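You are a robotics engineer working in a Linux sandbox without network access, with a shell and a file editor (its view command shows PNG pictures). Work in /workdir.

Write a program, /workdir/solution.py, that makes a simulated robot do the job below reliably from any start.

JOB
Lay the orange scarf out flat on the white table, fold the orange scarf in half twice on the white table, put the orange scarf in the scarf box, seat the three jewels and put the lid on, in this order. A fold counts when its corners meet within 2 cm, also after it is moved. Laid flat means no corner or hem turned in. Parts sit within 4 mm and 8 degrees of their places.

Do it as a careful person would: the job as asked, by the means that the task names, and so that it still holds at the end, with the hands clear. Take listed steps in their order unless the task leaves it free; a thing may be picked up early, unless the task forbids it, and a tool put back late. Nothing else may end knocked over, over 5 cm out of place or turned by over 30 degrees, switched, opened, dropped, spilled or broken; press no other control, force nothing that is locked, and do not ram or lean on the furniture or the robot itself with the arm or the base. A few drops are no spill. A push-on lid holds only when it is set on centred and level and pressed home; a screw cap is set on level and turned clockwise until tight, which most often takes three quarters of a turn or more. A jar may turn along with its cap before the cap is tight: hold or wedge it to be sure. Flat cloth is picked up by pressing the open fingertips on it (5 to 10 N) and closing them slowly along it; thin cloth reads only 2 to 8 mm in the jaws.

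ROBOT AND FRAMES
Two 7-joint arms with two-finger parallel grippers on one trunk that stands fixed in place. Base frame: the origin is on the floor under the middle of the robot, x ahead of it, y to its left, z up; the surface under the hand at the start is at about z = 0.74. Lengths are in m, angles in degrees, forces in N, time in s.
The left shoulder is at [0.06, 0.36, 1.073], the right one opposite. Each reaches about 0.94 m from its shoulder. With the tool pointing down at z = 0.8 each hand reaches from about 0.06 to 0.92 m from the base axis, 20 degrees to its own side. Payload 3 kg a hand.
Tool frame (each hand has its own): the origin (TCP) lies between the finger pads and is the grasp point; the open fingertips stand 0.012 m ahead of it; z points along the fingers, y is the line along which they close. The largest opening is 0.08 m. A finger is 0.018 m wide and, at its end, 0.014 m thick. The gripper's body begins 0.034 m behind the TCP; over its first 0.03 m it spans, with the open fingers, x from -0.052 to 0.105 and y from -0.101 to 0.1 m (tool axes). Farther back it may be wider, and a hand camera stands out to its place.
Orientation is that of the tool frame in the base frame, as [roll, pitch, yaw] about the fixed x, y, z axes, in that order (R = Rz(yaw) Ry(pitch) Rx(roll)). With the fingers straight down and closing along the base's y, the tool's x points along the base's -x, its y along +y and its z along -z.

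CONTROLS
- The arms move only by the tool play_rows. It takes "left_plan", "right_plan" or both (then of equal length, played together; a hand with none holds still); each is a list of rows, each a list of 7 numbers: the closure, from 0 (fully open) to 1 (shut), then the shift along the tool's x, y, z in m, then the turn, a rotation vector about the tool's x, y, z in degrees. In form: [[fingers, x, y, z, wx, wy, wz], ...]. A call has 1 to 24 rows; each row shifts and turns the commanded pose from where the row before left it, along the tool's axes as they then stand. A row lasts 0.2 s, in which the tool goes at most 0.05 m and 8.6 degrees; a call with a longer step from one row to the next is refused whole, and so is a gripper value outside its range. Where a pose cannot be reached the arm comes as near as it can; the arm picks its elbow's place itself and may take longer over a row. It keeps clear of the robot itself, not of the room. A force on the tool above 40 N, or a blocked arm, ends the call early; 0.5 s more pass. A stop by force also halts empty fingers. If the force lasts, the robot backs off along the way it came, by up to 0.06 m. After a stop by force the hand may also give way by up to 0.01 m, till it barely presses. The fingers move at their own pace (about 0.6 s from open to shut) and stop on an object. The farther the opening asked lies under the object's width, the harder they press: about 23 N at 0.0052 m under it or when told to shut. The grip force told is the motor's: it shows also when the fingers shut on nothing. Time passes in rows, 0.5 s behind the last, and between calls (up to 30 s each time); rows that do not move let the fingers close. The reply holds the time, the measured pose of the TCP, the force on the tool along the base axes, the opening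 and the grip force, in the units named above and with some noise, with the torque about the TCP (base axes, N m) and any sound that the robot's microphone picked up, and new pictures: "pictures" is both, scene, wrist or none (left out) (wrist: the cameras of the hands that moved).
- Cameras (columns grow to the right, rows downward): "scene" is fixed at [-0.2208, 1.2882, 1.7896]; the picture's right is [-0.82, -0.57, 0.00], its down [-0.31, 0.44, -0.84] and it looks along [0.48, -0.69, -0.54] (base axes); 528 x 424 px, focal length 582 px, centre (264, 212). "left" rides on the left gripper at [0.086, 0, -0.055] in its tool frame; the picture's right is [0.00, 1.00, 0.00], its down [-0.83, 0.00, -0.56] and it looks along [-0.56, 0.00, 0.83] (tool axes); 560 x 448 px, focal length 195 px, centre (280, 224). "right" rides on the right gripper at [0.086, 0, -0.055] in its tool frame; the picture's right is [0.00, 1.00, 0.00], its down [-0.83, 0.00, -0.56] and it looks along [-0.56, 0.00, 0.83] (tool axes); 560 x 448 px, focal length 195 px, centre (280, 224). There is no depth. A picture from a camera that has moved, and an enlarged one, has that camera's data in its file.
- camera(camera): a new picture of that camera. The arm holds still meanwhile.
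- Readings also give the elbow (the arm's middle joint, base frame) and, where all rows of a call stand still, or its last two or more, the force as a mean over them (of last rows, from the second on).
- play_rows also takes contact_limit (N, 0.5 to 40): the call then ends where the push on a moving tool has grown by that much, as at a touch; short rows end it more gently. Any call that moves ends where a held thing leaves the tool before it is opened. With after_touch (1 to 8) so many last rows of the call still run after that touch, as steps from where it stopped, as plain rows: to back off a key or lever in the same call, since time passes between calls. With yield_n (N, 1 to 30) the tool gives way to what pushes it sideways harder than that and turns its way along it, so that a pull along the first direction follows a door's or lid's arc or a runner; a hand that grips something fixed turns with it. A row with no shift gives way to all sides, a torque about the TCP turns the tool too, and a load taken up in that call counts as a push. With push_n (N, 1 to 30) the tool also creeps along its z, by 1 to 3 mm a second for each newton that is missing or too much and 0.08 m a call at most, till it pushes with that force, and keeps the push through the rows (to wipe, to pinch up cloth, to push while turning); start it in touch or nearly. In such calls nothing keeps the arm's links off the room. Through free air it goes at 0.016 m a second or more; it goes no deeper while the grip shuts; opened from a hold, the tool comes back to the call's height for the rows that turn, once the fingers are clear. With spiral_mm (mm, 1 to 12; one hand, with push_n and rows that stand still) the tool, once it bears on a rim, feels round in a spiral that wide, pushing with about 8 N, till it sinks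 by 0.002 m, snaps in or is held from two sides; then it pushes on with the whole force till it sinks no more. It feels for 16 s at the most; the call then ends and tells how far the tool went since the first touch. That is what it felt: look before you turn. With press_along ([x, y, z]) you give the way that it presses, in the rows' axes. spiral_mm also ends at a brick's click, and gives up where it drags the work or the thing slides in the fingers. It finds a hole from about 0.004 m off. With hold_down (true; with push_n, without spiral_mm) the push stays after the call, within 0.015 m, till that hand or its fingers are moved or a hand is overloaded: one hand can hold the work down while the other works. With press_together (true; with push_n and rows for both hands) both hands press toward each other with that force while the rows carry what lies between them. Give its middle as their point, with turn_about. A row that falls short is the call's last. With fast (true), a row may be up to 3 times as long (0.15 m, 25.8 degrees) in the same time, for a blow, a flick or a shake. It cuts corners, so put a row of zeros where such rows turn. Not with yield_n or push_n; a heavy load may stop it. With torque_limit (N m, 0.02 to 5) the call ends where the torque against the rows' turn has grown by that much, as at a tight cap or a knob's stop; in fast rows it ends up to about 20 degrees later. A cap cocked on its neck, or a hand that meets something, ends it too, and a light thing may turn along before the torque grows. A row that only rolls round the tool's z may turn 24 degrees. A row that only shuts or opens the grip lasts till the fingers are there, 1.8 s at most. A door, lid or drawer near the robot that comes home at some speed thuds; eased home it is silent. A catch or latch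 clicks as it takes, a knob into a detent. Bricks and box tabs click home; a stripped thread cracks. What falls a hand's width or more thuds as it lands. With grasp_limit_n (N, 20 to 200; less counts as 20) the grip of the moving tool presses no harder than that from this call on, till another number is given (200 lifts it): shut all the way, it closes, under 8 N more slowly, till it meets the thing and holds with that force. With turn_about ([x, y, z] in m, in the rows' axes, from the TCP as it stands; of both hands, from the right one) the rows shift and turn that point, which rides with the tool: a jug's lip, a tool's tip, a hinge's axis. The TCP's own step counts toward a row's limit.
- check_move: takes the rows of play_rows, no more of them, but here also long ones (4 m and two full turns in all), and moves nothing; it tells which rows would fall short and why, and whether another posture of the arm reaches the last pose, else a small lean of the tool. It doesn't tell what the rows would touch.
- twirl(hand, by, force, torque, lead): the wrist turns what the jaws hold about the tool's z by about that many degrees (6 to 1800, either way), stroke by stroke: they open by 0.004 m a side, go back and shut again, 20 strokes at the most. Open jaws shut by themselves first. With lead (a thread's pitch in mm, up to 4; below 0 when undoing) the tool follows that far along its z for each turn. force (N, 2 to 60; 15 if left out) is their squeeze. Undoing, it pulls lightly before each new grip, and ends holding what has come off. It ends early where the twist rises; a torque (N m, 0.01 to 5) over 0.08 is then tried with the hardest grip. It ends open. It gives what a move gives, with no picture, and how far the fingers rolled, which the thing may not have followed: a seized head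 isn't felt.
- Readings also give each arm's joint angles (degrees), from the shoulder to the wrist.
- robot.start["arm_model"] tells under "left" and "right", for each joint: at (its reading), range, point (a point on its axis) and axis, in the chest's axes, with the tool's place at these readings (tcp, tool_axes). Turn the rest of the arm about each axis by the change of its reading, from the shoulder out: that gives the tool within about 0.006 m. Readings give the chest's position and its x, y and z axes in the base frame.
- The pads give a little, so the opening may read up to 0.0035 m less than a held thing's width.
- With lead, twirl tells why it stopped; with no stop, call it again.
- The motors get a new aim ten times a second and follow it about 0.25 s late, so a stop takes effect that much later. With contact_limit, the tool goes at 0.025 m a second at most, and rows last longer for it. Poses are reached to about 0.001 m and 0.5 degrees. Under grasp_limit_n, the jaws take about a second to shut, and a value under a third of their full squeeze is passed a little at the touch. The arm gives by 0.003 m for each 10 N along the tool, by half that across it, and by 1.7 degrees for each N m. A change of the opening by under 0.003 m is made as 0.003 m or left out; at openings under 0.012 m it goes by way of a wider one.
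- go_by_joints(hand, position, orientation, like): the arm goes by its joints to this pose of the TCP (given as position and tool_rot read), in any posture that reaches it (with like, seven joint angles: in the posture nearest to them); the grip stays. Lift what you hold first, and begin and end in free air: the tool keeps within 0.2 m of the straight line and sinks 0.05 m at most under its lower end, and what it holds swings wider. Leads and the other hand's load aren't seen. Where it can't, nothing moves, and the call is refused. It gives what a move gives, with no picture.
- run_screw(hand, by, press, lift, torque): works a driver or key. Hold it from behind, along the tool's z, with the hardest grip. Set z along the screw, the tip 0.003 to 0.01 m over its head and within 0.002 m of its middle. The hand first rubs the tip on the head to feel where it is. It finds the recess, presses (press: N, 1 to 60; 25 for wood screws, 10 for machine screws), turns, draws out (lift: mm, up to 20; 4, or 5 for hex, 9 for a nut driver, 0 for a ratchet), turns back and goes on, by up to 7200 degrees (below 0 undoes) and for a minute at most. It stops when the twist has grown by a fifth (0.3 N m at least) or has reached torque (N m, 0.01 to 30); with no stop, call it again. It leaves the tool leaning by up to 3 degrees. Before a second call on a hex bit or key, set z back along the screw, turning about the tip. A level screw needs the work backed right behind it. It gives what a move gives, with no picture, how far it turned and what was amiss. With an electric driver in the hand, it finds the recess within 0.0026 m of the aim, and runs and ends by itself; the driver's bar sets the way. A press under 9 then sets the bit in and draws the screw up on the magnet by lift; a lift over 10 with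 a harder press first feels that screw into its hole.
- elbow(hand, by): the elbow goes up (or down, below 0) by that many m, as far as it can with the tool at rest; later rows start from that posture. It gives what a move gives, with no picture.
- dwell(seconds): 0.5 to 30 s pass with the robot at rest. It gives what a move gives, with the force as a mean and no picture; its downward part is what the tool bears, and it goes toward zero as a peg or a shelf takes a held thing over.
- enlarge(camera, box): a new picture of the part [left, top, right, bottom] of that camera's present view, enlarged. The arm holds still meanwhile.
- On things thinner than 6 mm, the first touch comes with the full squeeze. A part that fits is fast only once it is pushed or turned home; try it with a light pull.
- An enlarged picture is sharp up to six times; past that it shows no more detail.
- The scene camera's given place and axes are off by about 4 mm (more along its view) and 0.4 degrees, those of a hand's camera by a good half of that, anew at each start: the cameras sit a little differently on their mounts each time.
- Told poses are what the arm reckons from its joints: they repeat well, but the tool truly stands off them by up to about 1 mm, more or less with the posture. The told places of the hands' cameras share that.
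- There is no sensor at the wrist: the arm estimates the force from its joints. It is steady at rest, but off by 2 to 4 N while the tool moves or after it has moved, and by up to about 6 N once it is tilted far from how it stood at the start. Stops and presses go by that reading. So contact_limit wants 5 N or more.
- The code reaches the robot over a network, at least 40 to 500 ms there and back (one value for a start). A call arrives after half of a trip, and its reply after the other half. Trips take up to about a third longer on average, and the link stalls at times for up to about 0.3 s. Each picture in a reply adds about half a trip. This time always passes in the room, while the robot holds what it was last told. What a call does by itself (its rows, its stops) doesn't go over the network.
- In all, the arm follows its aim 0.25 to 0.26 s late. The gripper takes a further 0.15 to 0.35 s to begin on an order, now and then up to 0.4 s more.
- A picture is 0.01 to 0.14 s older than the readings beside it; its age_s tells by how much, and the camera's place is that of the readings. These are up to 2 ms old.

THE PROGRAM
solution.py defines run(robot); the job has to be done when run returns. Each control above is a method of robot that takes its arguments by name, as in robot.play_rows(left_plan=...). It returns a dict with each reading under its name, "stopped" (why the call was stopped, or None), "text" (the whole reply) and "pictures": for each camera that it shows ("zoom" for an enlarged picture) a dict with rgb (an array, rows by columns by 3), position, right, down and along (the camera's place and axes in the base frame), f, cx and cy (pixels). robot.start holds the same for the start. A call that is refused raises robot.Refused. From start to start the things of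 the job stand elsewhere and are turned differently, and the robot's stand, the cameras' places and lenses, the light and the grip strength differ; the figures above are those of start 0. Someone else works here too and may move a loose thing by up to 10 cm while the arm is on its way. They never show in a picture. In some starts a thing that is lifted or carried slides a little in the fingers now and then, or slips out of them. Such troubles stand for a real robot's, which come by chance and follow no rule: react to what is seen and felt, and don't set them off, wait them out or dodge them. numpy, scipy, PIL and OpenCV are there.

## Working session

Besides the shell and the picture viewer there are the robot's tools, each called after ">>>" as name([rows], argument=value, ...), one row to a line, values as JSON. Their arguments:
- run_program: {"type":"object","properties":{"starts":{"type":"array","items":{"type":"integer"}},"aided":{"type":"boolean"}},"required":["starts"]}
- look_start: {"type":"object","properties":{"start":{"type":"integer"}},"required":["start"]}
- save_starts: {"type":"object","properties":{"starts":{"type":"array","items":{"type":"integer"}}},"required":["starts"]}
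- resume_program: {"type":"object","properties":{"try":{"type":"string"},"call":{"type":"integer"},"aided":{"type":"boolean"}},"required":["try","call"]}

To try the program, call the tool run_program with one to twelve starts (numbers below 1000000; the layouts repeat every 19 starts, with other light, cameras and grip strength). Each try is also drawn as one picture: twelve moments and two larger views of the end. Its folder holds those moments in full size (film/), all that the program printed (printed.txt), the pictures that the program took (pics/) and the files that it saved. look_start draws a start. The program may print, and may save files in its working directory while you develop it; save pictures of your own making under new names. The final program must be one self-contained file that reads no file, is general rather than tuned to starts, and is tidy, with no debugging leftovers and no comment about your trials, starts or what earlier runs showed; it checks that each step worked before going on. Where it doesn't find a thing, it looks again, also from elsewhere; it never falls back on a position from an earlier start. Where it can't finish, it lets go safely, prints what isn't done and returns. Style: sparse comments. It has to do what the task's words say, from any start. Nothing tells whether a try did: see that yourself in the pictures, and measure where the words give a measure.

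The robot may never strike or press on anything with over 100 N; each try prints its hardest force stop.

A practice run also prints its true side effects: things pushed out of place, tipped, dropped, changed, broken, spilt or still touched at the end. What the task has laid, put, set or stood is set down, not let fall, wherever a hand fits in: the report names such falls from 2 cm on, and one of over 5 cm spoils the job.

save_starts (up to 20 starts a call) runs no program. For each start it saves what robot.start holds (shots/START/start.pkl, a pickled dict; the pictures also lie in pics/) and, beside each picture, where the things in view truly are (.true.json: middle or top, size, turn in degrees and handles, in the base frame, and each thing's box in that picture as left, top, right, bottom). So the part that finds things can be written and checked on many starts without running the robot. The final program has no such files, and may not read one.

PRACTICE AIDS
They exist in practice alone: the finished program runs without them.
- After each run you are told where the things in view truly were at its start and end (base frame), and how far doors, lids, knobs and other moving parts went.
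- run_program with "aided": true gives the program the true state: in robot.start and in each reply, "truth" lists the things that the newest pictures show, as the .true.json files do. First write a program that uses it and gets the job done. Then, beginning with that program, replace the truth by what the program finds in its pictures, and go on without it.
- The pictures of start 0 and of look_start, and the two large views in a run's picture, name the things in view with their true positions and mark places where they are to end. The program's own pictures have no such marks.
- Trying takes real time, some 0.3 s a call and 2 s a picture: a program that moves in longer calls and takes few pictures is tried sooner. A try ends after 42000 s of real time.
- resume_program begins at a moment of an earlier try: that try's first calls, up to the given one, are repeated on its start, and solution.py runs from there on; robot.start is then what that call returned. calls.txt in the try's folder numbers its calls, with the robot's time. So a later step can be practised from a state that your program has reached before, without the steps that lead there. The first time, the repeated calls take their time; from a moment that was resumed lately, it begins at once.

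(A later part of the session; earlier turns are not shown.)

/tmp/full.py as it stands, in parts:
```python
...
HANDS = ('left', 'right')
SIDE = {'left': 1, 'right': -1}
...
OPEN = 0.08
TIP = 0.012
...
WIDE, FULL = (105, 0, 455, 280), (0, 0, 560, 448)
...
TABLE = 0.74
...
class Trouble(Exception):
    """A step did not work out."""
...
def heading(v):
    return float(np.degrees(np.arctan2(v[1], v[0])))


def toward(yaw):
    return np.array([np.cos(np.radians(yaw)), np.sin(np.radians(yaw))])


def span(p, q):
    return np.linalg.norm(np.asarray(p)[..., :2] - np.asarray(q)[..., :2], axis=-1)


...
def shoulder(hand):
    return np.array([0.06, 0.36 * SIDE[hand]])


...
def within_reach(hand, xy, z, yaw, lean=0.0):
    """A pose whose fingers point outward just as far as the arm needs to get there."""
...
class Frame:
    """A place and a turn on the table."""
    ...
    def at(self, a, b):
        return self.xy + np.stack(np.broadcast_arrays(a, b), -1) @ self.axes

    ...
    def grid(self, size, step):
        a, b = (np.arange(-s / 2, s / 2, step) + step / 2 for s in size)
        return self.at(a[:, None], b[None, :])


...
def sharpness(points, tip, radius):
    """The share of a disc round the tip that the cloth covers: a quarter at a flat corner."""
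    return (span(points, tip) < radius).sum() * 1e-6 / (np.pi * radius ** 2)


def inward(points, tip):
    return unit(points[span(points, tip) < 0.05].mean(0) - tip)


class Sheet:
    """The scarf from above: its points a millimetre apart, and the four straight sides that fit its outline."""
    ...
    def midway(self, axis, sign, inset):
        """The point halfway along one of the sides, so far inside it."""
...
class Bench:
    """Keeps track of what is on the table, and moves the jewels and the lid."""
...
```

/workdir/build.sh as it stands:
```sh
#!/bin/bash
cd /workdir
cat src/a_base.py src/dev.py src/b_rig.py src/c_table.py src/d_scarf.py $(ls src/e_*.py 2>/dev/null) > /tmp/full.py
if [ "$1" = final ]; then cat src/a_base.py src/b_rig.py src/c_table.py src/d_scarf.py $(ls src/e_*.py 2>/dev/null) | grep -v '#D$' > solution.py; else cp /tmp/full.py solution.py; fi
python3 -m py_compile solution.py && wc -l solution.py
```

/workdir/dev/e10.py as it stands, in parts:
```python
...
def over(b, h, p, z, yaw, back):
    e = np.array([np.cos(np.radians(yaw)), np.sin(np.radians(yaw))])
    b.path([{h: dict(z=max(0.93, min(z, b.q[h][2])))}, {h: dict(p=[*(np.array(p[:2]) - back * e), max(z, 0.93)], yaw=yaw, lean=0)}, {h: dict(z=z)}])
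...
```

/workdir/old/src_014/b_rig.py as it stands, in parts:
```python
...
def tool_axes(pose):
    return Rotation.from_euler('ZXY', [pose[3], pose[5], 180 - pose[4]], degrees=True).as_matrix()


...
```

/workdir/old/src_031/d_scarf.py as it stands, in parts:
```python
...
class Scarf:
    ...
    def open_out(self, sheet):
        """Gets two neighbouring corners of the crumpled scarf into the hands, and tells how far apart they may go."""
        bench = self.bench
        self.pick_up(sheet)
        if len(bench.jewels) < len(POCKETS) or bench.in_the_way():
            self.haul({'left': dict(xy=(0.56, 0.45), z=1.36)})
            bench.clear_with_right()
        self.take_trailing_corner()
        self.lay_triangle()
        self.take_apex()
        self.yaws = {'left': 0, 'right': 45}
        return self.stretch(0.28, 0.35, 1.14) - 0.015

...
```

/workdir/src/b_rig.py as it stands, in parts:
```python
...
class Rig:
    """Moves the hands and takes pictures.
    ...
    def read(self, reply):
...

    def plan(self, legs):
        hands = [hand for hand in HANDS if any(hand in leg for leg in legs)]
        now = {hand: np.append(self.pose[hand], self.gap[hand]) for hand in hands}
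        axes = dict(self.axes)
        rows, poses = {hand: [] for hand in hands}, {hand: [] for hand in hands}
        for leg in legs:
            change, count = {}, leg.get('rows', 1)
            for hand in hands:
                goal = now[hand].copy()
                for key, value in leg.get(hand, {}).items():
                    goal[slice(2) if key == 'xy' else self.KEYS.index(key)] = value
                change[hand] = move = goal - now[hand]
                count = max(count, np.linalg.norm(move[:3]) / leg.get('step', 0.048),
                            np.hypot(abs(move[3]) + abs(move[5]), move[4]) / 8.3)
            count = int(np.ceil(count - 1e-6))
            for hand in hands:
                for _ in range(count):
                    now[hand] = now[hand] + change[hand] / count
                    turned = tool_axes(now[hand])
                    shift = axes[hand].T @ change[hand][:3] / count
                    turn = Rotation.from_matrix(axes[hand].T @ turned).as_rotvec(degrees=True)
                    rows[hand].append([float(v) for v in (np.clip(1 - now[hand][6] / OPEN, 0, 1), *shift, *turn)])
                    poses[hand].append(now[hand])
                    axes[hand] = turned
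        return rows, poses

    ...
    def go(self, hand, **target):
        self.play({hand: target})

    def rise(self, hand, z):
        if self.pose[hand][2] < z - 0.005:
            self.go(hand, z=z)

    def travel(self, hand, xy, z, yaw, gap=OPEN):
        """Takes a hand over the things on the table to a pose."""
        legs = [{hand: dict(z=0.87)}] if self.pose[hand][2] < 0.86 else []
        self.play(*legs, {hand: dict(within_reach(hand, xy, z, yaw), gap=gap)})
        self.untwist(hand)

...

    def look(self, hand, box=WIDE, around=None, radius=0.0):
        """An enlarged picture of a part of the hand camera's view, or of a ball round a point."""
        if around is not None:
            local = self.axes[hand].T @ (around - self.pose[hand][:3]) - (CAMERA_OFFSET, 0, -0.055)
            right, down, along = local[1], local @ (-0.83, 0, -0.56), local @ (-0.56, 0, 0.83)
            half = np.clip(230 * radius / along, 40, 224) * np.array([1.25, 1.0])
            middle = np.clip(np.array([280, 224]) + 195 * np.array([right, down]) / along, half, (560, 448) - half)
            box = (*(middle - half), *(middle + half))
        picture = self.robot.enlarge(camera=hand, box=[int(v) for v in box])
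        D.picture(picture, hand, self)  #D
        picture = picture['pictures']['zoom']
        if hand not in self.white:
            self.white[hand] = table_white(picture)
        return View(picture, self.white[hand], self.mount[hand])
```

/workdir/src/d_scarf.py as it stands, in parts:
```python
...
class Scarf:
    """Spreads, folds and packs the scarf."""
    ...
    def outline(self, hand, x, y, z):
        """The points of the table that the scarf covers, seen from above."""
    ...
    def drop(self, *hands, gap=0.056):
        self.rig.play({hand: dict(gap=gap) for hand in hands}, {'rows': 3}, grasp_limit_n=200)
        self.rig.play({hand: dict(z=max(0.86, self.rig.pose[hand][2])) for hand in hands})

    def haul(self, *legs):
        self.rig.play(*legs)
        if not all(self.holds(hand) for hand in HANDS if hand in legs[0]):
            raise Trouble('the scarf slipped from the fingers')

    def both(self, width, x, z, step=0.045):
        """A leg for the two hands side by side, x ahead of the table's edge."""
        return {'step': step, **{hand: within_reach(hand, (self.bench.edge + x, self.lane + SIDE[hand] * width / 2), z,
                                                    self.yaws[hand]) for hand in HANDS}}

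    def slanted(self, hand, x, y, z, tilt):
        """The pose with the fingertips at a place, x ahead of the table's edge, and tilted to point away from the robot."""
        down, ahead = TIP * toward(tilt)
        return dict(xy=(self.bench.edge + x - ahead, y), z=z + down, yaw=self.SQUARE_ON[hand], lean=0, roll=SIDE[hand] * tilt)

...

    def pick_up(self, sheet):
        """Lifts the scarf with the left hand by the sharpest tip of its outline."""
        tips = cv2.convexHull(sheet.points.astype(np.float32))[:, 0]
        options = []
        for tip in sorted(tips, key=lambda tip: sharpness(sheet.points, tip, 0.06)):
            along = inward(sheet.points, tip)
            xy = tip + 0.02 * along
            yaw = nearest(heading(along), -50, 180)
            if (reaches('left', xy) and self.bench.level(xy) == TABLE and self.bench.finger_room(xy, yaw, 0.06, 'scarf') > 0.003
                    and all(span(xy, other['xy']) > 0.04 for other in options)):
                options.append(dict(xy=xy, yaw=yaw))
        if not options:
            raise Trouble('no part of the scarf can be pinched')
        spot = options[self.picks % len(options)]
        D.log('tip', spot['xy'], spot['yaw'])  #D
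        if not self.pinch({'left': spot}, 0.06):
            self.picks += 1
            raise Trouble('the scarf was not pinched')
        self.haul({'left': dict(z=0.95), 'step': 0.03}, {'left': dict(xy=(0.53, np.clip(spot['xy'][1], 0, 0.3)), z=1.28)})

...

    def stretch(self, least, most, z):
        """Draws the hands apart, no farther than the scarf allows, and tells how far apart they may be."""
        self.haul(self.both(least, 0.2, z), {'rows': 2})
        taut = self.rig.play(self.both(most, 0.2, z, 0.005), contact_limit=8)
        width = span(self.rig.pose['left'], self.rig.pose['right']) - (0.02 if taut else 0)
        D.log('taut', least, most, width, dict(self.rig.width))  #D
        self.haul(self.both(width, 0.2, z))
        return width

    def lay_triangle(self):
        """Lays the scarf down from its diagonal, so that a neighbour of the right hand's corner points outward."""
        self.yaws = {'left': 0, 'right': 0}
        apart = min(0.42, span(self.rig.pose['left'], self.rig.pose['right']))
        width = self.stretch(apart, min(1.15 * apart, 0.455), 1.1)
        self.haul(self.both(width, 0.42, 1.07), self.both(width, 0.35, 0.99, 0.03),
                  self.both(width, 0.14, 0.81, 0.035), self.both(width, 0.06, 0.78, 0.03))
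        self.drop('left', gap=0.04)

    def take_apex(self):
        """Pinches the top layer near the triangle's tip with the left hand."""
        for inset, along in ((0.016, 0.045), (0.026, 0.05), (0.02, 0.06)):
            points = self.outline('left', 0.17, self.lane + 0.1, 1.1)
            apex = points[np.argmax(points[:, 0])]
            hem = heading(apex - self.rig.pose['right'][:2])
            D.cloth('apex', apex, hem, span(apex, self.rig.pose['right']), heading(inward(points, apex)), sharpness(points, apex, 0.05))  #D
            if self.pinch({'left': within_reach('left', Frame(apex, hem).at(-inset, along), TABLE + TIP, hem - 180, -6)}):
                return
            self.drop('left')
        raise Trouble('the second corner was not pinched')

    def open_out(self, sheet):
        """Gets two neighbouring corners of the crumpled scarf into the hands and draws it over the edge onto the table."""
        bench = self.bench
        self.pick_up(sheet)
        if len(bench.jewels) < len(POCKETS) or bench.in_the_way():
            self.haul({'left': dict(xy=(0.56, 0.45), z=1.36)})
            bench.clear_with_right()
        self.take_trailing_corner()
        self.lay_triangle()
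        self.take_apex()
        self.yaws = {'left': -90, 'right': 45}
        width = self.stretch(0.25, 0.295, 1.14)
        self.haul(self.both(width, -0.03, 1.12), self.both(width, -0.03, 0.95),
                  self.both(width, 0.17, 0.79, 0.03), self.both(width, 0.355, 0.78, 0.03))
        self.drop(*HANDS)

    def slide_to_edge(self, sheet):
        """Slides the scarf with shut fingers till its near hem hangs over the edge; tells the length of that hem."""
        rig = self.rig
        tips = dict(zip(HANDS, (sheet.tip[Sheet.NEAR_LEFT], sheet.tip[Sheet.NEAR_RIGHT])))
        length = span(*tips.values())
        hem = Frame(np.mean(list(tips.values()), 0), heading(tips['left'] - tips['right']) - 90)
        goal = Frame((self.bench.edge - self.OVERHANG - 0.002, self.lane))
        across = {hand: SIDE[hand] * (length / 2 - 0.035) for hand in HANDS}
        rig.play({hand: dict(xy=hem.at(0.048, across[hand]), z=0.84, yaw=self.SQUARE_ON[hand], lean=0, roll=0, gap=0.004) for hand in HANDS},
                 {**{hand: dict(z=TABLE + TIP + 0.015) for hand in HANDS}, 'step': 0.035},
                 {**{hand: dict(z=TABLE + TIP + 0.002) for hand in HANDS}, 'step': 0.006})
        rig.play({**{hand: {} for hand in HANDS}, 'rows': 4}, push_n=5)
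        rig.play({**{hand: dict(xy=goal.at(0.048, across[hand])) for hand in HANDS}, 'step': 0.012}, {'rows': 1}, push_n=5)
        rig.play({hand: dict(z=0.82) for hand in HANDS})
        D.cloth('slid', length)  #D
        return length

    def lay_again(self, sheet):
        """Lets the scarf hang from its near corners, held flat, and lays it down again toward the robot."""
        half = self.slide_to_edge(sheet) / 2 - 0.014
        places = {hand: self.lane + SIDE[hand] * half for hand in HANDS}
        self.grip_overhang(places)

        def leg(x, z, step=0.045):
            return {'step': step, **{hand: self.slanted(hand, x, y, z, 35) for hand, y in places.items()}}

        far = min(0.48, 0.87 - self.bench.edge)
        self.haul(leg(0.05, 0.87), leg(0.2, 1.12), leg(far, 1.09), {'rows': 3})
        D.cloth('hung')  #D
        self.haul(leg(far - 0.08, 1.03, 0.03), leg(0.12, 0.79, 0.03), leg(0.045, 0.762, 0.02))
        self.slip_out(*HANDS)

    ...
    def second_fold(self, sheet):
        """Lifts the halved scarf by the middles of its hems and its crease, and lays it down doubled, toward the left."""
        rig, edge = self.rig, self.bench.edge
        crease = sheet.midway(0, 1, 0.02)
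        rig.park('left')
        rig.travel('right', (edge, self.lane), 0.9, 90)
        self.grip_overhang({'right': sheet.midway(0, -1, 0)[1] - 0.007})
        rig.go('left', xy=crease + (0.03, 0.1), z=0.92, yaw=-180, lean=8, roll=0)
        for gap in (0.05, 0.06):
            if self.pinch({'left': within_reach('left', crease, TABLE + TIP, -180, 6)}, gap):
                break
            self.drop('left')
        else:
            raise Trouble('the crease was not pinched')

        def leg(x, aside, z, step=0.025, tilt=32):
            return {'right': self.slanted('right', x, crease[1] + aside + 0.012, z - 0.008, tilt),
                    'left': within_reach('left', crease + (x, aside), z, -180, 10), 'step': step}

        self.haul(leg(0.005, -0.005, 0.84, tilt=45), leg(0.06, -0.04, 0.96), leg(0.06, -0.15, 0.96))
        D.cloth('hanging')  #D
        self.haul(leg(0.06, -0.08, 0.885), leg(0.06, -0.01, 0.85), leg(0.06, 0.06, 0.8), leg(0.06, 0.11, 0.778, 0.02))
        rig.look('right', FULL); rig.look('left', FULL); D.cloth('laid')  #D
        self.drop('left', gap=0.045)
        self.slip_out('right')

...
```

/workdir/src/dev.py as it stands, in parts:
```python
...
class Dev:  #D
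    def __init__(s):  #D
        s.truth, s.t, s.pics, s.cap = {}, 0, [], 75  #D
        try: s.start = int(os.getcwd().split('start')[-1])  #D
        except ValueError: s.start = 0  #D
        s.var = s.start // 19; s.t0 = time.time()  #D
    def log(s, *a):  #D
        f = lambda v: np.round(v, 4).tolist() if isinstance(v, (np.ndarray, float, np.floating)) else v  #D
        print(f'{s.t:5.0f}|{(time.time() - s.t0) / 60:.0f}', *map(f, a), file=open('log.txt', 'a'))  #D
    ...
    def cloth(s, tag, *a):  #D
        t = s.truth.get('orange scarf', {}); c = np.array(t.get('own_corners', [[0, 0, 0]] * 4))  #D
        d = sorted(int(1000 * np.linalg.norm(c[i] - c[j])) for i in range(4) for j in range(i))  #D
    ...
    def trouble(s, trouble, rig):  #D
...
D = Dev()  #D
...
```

View /workdir/pics/a.png

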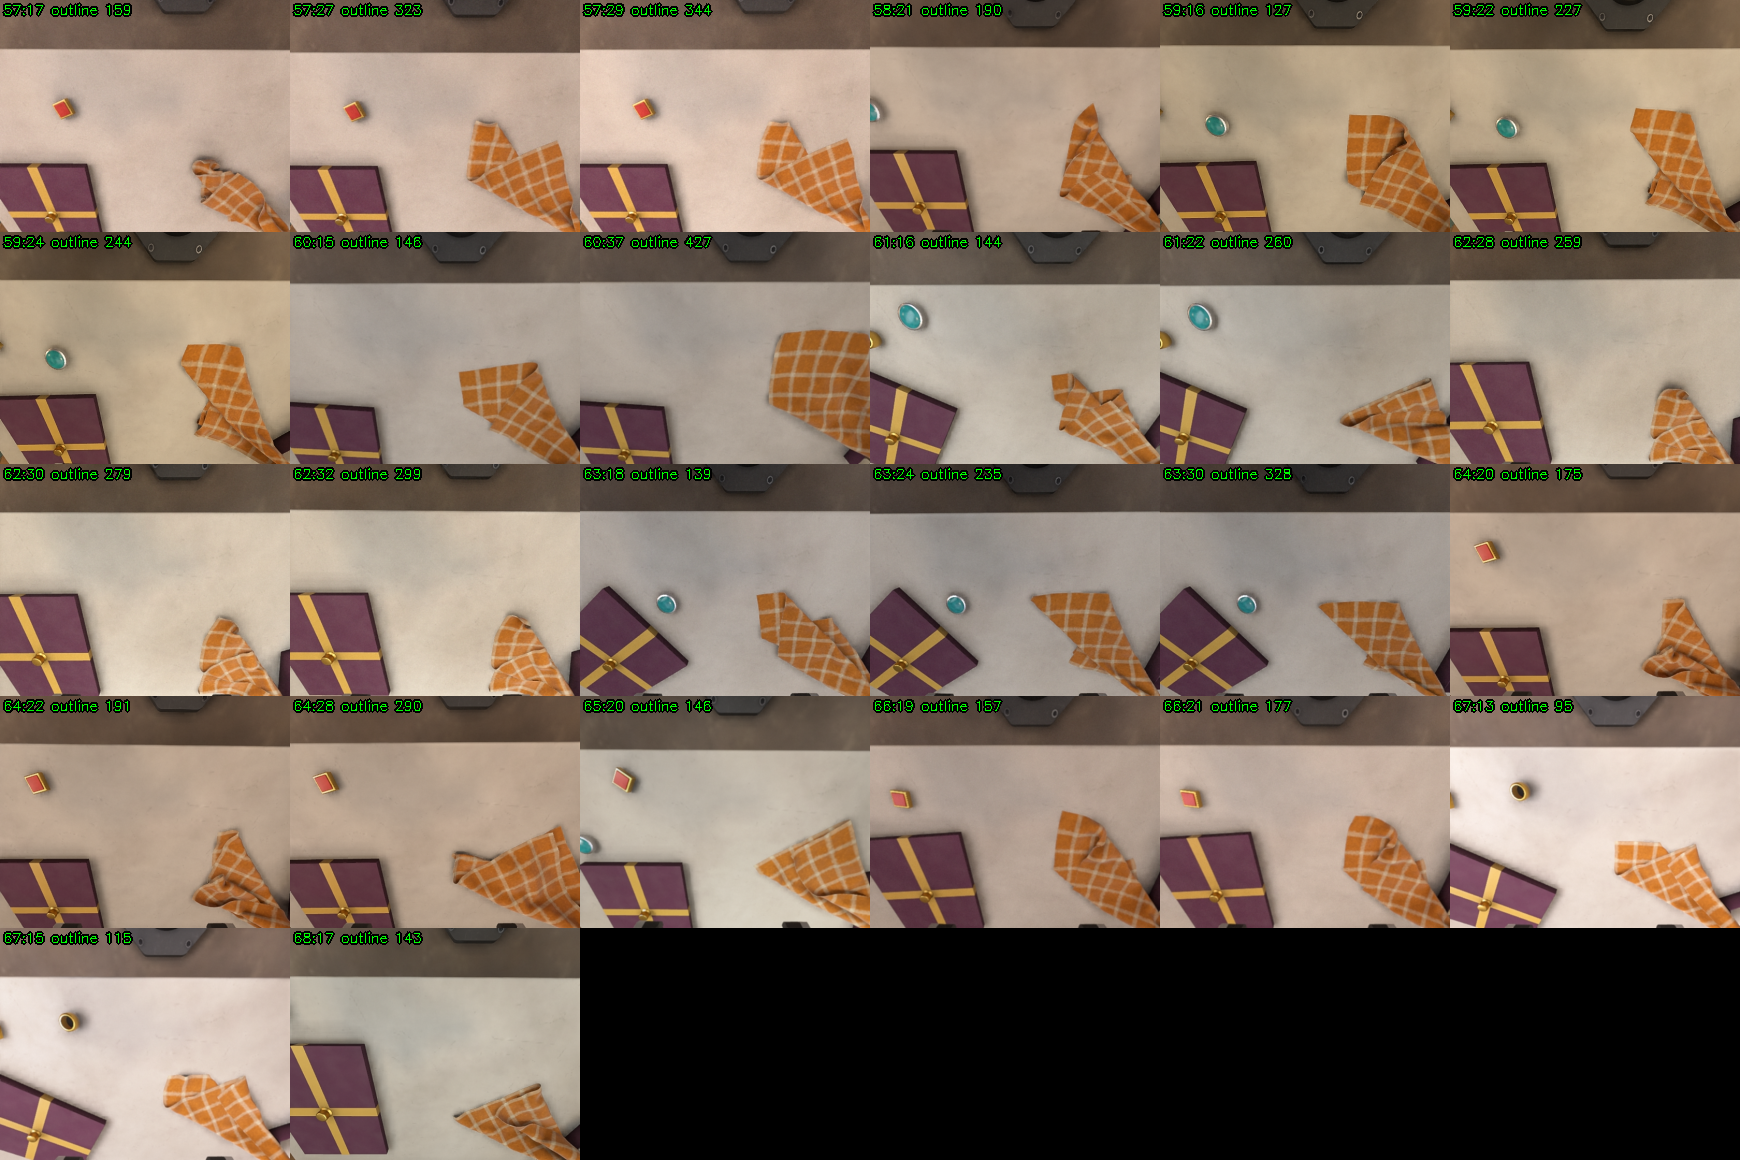

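```bash
cd /workdir && for s in 38 39 40 41 42 44 45 46 49 51 52 55; do echo "== $s: $(grep -E 'taut|TROUBLE.*(stretch|lay_triangle|take_apex|spread_over)|40 N' runs/026_start$s/log.txt | sed -E "s/^ *[0-9]+\|[0-9]+ +//; s/taut 0?([0-9.]{3})[0-9]* 0?([0-9.]{4})[0-9]* \{'left': 0?([0-9.]+), 'right': 0?([0-9.]+)\}/\1>\2(\3,\4)/; s/TROUBLE (.{22}).*'([a-z_]+)', '([a-z_]+)'\].*/[\1 \2 \3]/; s/TEXT.*40 N.*/F40/" | tr '\n' ' ')"; done
```

```text
== 38: .29>.426(.0032,.0) [the scarf slipped from lay_triangle haul] .32>.417(.004,.0032) .28>.306(.0028,.0018) 
== 39: .37>.478(.0019,.0015) .28>.300(.0023,.0015) .39>.475(.0034,.0068) .28>.276(.0023,.0042) .31>.384(.0027,.0023) .28>.296(.0027,.0023) .42>.478(.0023,.0019) .28>.292(.0023,.0019) .35>.474(.003,.0023) .28>0.27(.0023,.003) F40 .41>.479(.0038,.0015) 
== 40: F40 .36>.468(.0025,.0017) .28>.297(.002,.0017) 
== 41: .36>.476(.0025,.002) .28>.302(.002,.002) .37>.446(.0028,.0027) [stopped in row 1 (righ haul play] .26>.314(.0025,.0025) .28>.312(.0017,.0003) [the scarf slipped from spread_over_edge haul] .37>.478(.0015,.0018) .28>.290(.0021,.0018) 
== 42: .36>.447(.0032,.0019) .28>.292(.0019,.0019) .38>.473(.0042,.0032) [the second corner was  open_out take_apex] .36>.467(.0029,.0029) .28>.285(.0022,.0026) .36>.476(.0032,.0029) .28>.283(.0013,.0026) .38>.475(.0016,.0032) .28>.288(.0022,.0022) 
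== 44: .36>.449(.0115,.0022) .28>.288(.0022,.0022) .37>.476(.0029,.0018) .28>.291(.0022,.0018) F40 .39>.475(.0032,.0018) .28>.302(.0022,.0018) F40 F40 .39>.477(.0029,.0018) .28>.293(.0022,.0018) .37>.479(.0022,.0029) .28>.317(.0025,.0025) F40 Trying again: stopped in row 15 (left hand): the force on the tool passed its limit at 40 N (the readings are from after the stop); the commanded pose is now the measured one. [stopped in row 15 (lef pinch play] 
== 45: .37>.474(.0036,.0029) .28>.298(.0026,.0022) .36>.432(.0019,.0019) .28>.293(.0024,.0019) .36>.436(.0022,.0024) .28>.298(.0022,.0022) .39>.475(.0022,.0026) .28>.300(.0022,.0026) .28>.334(.0026,.0019) .28>.316(.0024,.0017) 
== 46: .32>.375(.0022,.0018) [stopped in row 1 (left haul play] .38>.462(.0022,.0018) [the second corner was  open_out take_apex] F40 .31>.383(.0029,.0022) .28>.274(.0022,.0022) .39>.468(.0022,.0022) .28>.291(.0022,.0018) .36>.473(.0032,.0025) .28>.286(.0018,.0025) 
== 49: F40 .29>.376(.002,.0012) .28>.287(.0019,.0012) .38>.473(.0033,.0021) .28>.318(.0021,.0) [the scarf slipped from spread_over_edge haul] .38>.474(.0022,.0019) [the scarf is not where take_apex outline] 
== 51: .37>.475(.0023,.0019) .28>.293(.0023,.0019) .41>.478(.0017,.0019) .28>.289(.0019,.0021) .36>.447(.0025,.0021) .28>.276(.0021,.0021) 
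== 52: .30>.387(.0026,.0023) .28>.303(.002,.0) [the scarf slipped from spread_over_edge haul] .41>.477(.002,.0026) .28>.310(.002,.0023) .38>.478(.0029,.0023) .28>.302(.0029,.002) .35>.451(.0038,.0029) 
== 55: .38>.477(.002,.002) .28>.286(.002,.002) 
```

```bash
cd /workdir && cp -r src old/src_032 && python3 - <<'EOF'
s=open('src/b_rig.py').read()
a=s.index("    def travel(self"); b=s.index("    def look(self")
s=s[:a]+'''    def swing(self, hand, like, **target):
        """Takes a hand by its joints through the air to a pose, in the posture nearest the given one."""
        goal = self.changed(np.append(self.pose[hand], self.gap[hand]), target)
        turn = Rotation.from_matrix(tool_axes(goal)).as_euler('xyz', degrees=True)
        before = self.joints[hand]  #D
        try:
            reply = self.robot.go_by_joints(hand=hand, position=goal[:3].tolist(), orientation=turn.tolist(),
                                            like=[float(angle) for angle in like])
        except self.robot.Refused as refusal:
            raise Trouble(f'the {hand} arm could not change its posture ({refusal})') from refusal
        self.pose[hand][3] = goal[3]
        if self.read(reply)['stopped']:
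            raise Trouble(reply['stopped'])
        D.log('swing', hand, np.array(before).astype(int), np.array(self.joints[hand]).astype(int))  #D

    def twisted(self, hand):
        """Whether the elbow has swung far round or the wrist has flipped over."""
        joints = self.joints[hand]
        return abs(joints[0] + SIDE[hand] * heading(self.pose[hand][:2] - shoulder(hand))) > 70 or abs(joints[4]) > 80

    def untwist(self, hand):
        """Brings an arm with an empty hand back to its ordinary posture, high over the table's edge."""
        if not self.twisted(hand):
            return
        x, y, z = self.pose[hand][:3]
        try:
            self.play(*[{hand: leg} for leg in (dict(z=0.87), dict(x=max(x, 0.5), z=0.96)) if leg['z'] > z] or [{hand: {}}])
        except Trouble:
            if self.pose[hand][2] < 0.87:
                raise
        self.swing(hand, [0, 0, 0, 140, 0, 55, 0], xy=(0.52, 0.34 * SIDE[hand]), z=1.05, yaw=0, lean=0, roll=0)

    def travel(self, hand, xy, z, yaw, gap=OPEN):
        """Takes an empty hand over the things on the table to a pose."""
        self.untwist(hand)
        legs = [{hand: dict(z=0.87)}] if self.pose[hand][2] < 0.86 else []
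        self.play(*legs, {hand: dict(within_reach(hand, xy, z, yaw), gap=gap)})

    def park(self, *hands):
        for hand in hands:
            self.untwist(hand)
        goal = {hand: dict(xy=(0.36, 0.6 * SIDE[hand]), z=1.05, yaw=0, lean=0, roll=0, gap=OPEN) for hand in hands
                if span(self.pose[hand], (0.36, 0.6 * SIDE[hand])) > 0.02}
        low = {hand: dict(z=0.9) for hand in goal if self.pose[hand][2] < 0.87}
        if goal:
            self.play(*([low] if low else []), goal)

'''+s[b:]
s=s.replace('''                goal = now[hand].copy()
                for key, value in leg.get(hand, {}).items():
                    goal[slice(2) if key == 'xy' else self.KEYS.index(key)] = value
                change[hand] = move = goal - now[hand]
''','''                change[hand] = move = self.changed(now[hand], leg.get(hand, {})) - now[hand]
''')
s=s.replace('''    def plan(self, legs):''','''    def changed(self, pose, target):
        pose = pose.copy()
        for key, value in target.items():
            pose[slice(2) if key == 'xy' else self.KEYS.index(key)] = value
        return pose

    def plan(self, legs):''')
open('src/b_rig.py','w').write(s)

s=open('src/d_scarf.py').read()
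a=s.index("    def slanted(self"); b=s.index("    def pick_up(self")
s=s[:a]+'''    def slanted(self, hand, x, y, z, tilt, splay=0, shift=0):
        """The pose with the fingertips x ahead of the table's edge, tilted away from the robot and splayed outward.

        With a shift, the place is that of the lower fingertip, so far from the middle of the jaws.
        """
        cos, sin = toward(tilt)
        xy = np.array([self.bench.edge + x, y]) + (shift * cos - TIP * sin) * toward(SIDE[hand] * splay)
        return dict(xy=xy, z=z + shift * sin + TIP * cos, yaw=self.SQUARE_ON[hand] + SIDE[hand] * splay, lean=0, roll=SIDE[hand] * tilt)

    def grip_overhang(self, places):
        """Scoops up the hem that hangs over the table's edge with the lower finger and shuts the jaws on it.

        Close to its shoulder a hand has to be splayed for that; tells by how much.
        """
        rig = self.rig
        tilt = D.tilt
        splay = {hand: np.clip(200 * (SIDE[hand] * y - self.bench.edge + 0.22), 0, 30) for hand, y in places.items()}

        def leg(x, z, gap, step):
            return {'step': step, **{hand: dict(self.slanted(hand, x - splay[hand] / 7000, y, TABLE + z, tilt, splay[hand], gap / 2), gap=gap)
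                                     for hand, y in places.items()}}

        for hand, y in places.items():
            rig.rise(hand, 0.96)
            rig.swing(hand, [45, 25, 0, 155, -130, 45, 90], **self.slanted(hand, 0.06, y, 0.94, tilt, splay[hand]))
        rig.play(leg(-0.02, 0.04, 0.07, 0.045), leg(-0.035, 0, 0.07, 0.03), leg(-0.035, -0.04, 0.07, 0.03), {'rows': 1},
                 leg(-0.003, -0.04, 0.07, 0.015))
        D.log('joints', [np.array(rig.joints[h]).astype(int).tolist() for h in places])  #D
        rig.play(leg(-0.003, -0.022, 0.048, 0.005), leg(-0.009, -0.003, 0.024, 0.005), leg(-0.003, 0.0, 0.014, 0.003), {'rows': 2})
        rig.play(leg(-0.003, 0.002, 0.0, 0.005), {'rows': 3})
        [self.rig.look(h, (140, 150, 420, 374)) for h in places]; D.cloth('scooped', dict(self.rig.width))  #D
        self.haul(leg(0.002, 0.03, 0.0, 0.01))
        return splay

    def slip_out(self, *hands):
        """Opens slanted hands and draws them back from under the cloth."""
        rig = self.rig
        rig.play({hand: dict(gap=0.03) for hand in hands}, {'rows': 3}, grasp_limit_n=200)
        rig.play({'step': 0.025, **{hand: dict(x=rig.pose[hand][0] - 0.04, z=0.82) for hand in hands}},
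                 {hand: dict(x=self.bench.edge + 0.1, z=0.96) for hand in hands})

'''+s[b:]

a=s.index("    def stretch(self"); b=s.index("    def open_out(self")
s=s[:a]+'''    def stretch(self, least, most, z):
        """Draws the hands apart, no farther than the scarf allows, and tells how far apart they may be."""
        self.haul(self.both(least, 0.2, z), {'rows': 2})
        taut = self.rig.play(self.both(most, 0.2, z, 0.003), contact_limit=7)
        width = span(self.rig.pose['left'], self.rig.pose['right']) - (0.02 if taut else 0)
        D.log('taut', least, most, width, dict(self.rig.width))  #D
        self.rig.play(self.both(width, 0.2, z), contact_limit=40)
        return width

    def lay_triangle(self):
        """Lays the scarf down from its diagonal, so that a neighbour of the right hand's corner points outward."""
        self.yaws = {'left': 0, 'right': 0}
        apart = min(0.42, 1.1 * span(self.rig.pose['left'], self.rig.pose['right']))
        width = self.stretch(apart, 0.46, 1.1)
        self.haul(self.both(width, 0.42, 1.07), self.both(width, 0.35, 0.99, 0.03),
                  self.both(width, 0.14, 0.81, 0.035), self.both(width, 0.06, 0.78, 0.03))
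        self.drop('left', gap=0.04)

    def take_apex(self):
        """Pinches the top layer at the triangle's tip with the left hand."""
        for lean, inset in ((12, 0.016), (8, 0.028), (15, 0.022)):
            points = self.outline('left', 0.17, self.lane + 0.1, 1.1)
            apex = points[np.argmax(points[:, 0])]
            hem = heading(apex - self.rig.pose['right'][:2])
            D.cloth('apex', apex, hem, span(apex, self.rig.pose['right']), heading(inward(points, apex)), sharpness(points, apex, 0.05))  #D
            spot = within_reach('left', Frame(apex, hem).at(-inset, 0.016), TABLE + TIP, hem - 90, lean)
            if self.pinch({'left': spot}) and self.rig.width['left'] < 0.004:
                return
            self.drop('left')
        raise Trouble('the second corner was not pinched')

'''+s[b:]
s=s.replace('''        self.yaws = {'left': -90, 'right': 45}
        width = self.stretch(0.25, 0.295, 1.14)''','''        self.yaws = {'left': 0, 'right': 45}
        width = self.stretch(0.25, 0.28, 1.14)''')
s=s.replace('''        self.grip_overhang(places)

        def leg(x, z, step=0.045):
            return {'step': step, **{hand: self.slanted(hand, x, y, z, 35) for hand, y in places.items()}}
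''','''        splay = self.grip_overhang(places)

        def leg(x, z, step=0.045):
            return {'step': step, **{hand: self.slanted(hand, x, y, z, 35, splay[hand]) for hand, y in places.items()}}
''')
s=s.replace("leg(0.05, 0.87), leg(0.2, 1.12)","leg(0.07, 0.87), leg(0.22, 1.12)")
s=s.replace("        rig.play({hand: dict(z=0.82) for hand in HANDS})\n","        rig.play({hand: dict(z=0.8) for hand in HANDS}, {hand: dict(x=self.bench.edge + 0.12, z=0.96) for hand in HANDS})\n")
a=s.index("        rig.park('left')\n        rig.travel('right', (edge, self.lane)"); b=s.index("        rig.go('left', xy=crease")
s=s[:a]+'''        rig.travel('left', (edge + 0.2, self.lane + 0.3), 1.0, -90)
        rig.travel('right', (edge + 0.1, self.lane - 0.05), 0.97, 90)
        self.grip_overhang({'right': sheet.midway(0, -1, 0)[1] - 0.007})
'''+s[b:]
a=s.index("        def leg(x, aside, z"); b=s.index("        rig.look('right', FULL)")
s=s[:a]+'''        def leg(x, y, z, step=0.025, tilt=32):
            return {'right': self.slanted('right', x, y + 0.012, z - 0.008, tilt),
                    'left': within_reach('left', (crease[0] + x, y), z, -180, 10), 'step': step}

        end = np.clip(0.08, self.lane, self.lane + 0.18)
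        D.log('joints', [np.array(rig.joints[h]).astype(int).tolist() for h in HANDS])  #D
        if D.elbow: rig.read(rig.robot.elbow(hand='left', by=0.15)); D.log('elbow', rig.joints['left'])  #D
        self.haul(leg(0.005, crease[1] - 0.005, 0.84, tilt=45), leg(0.06, crease[1] - 0.02, 0.96), leg(0.06, end - 0.26, 0.96))
        D.cloth('hanging', [np.array(rig.joints[h]).astype(int).tolist() for h in HANDS])  #D
        self.haul(leg(0.06, end - 0.19, 0.885), leg(0.06, end - 0.12, 0.85), leg(0.06, end - 0.05, 0.8), leg(0.06, end, 0.778, 0.02))
'''+s[b:]
open('src/d_scarf.py','w').write(s)

s=open('src/dev.py').read()
s=s.replace("s.var = s.start // 19;","s.var = s.start // 19; s.tilt = 48; s.elbow = False;")
open('src/dev.py','w').write(s)
EOF
cat > src/e_probe.py <<'EOF'


def run(robot):
    lane, D.tilt, D.elbow = {0: (-0.14, 48, 0), 5: (-0.08, 48, 0), 7: (0.0, 48, 0), 8: (0.07, 48, 0), 11: (-0.14, 55, 1), 13: (-0.08, 55, 1), 14: (0.0, 55, 1), 17: (0.07, 55, 1)}[D.start % 19]
    rig = Rig(robot); bench = Bench(rig); bench.edge = 0.371; scarf = Scarf(rig, bench); scarf.lane = lane
    play = rig.play
    def safe(*legs, **k):
        legs = [{h: dict(v, z=0.835) if h in HANDS and v.get('z', 1) < 0.835 and v.get('xy', [v.get('x', rig.pose[h][0])])[0] > 0.405 else v for h, v in leg.items()} for leg in legs]
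        k.pop('push_n', None)
        r = play(*legs, **k)
        D.log('  ', sys._getframe(1).f_code.co_name, *[(rig.pose[h][:3] * 100).astype(int).tolist() + np.array(rig.joints[h]).astype(int).tolist() for h in HANDS])
        return r
    rig.play = safe; rig.look = lambda *a, **k: None; scarf.holds = lambda h: True
    def pinch(spots, *a):
        rig.play({h: dict(s, z=0.84, gap=0) for h, s in spots.items()}, {'rows': 20}); return True
    scarf.pinch = pinch
    rect = lambda x, sx: Sheet(Frame((0.371 + x, lane)).grid((sx, 0.35), 0.001).reshape(-1, 2))
    for step, sheet in ((scarf.lay_again, rect(0.21, 0.35)), (scarf.first_fold, rect(0.21, 0.35)), (scarf.second_fold, rect(0.078, 0.157))):
        try:
            rig.park('right'); rig.travel('left', (0.49, lane), 1.13, 0); D.log('STEP', step.__name__, lane)
            step(sheet)
        except Trouble as t: D.trouble(t, rig)
    rig.park('right'); rig.travel('left', (0.49, lane), 1.13, 0); D.log('END')
EOF
./build.sh
```

```text
1400 solution.py
```

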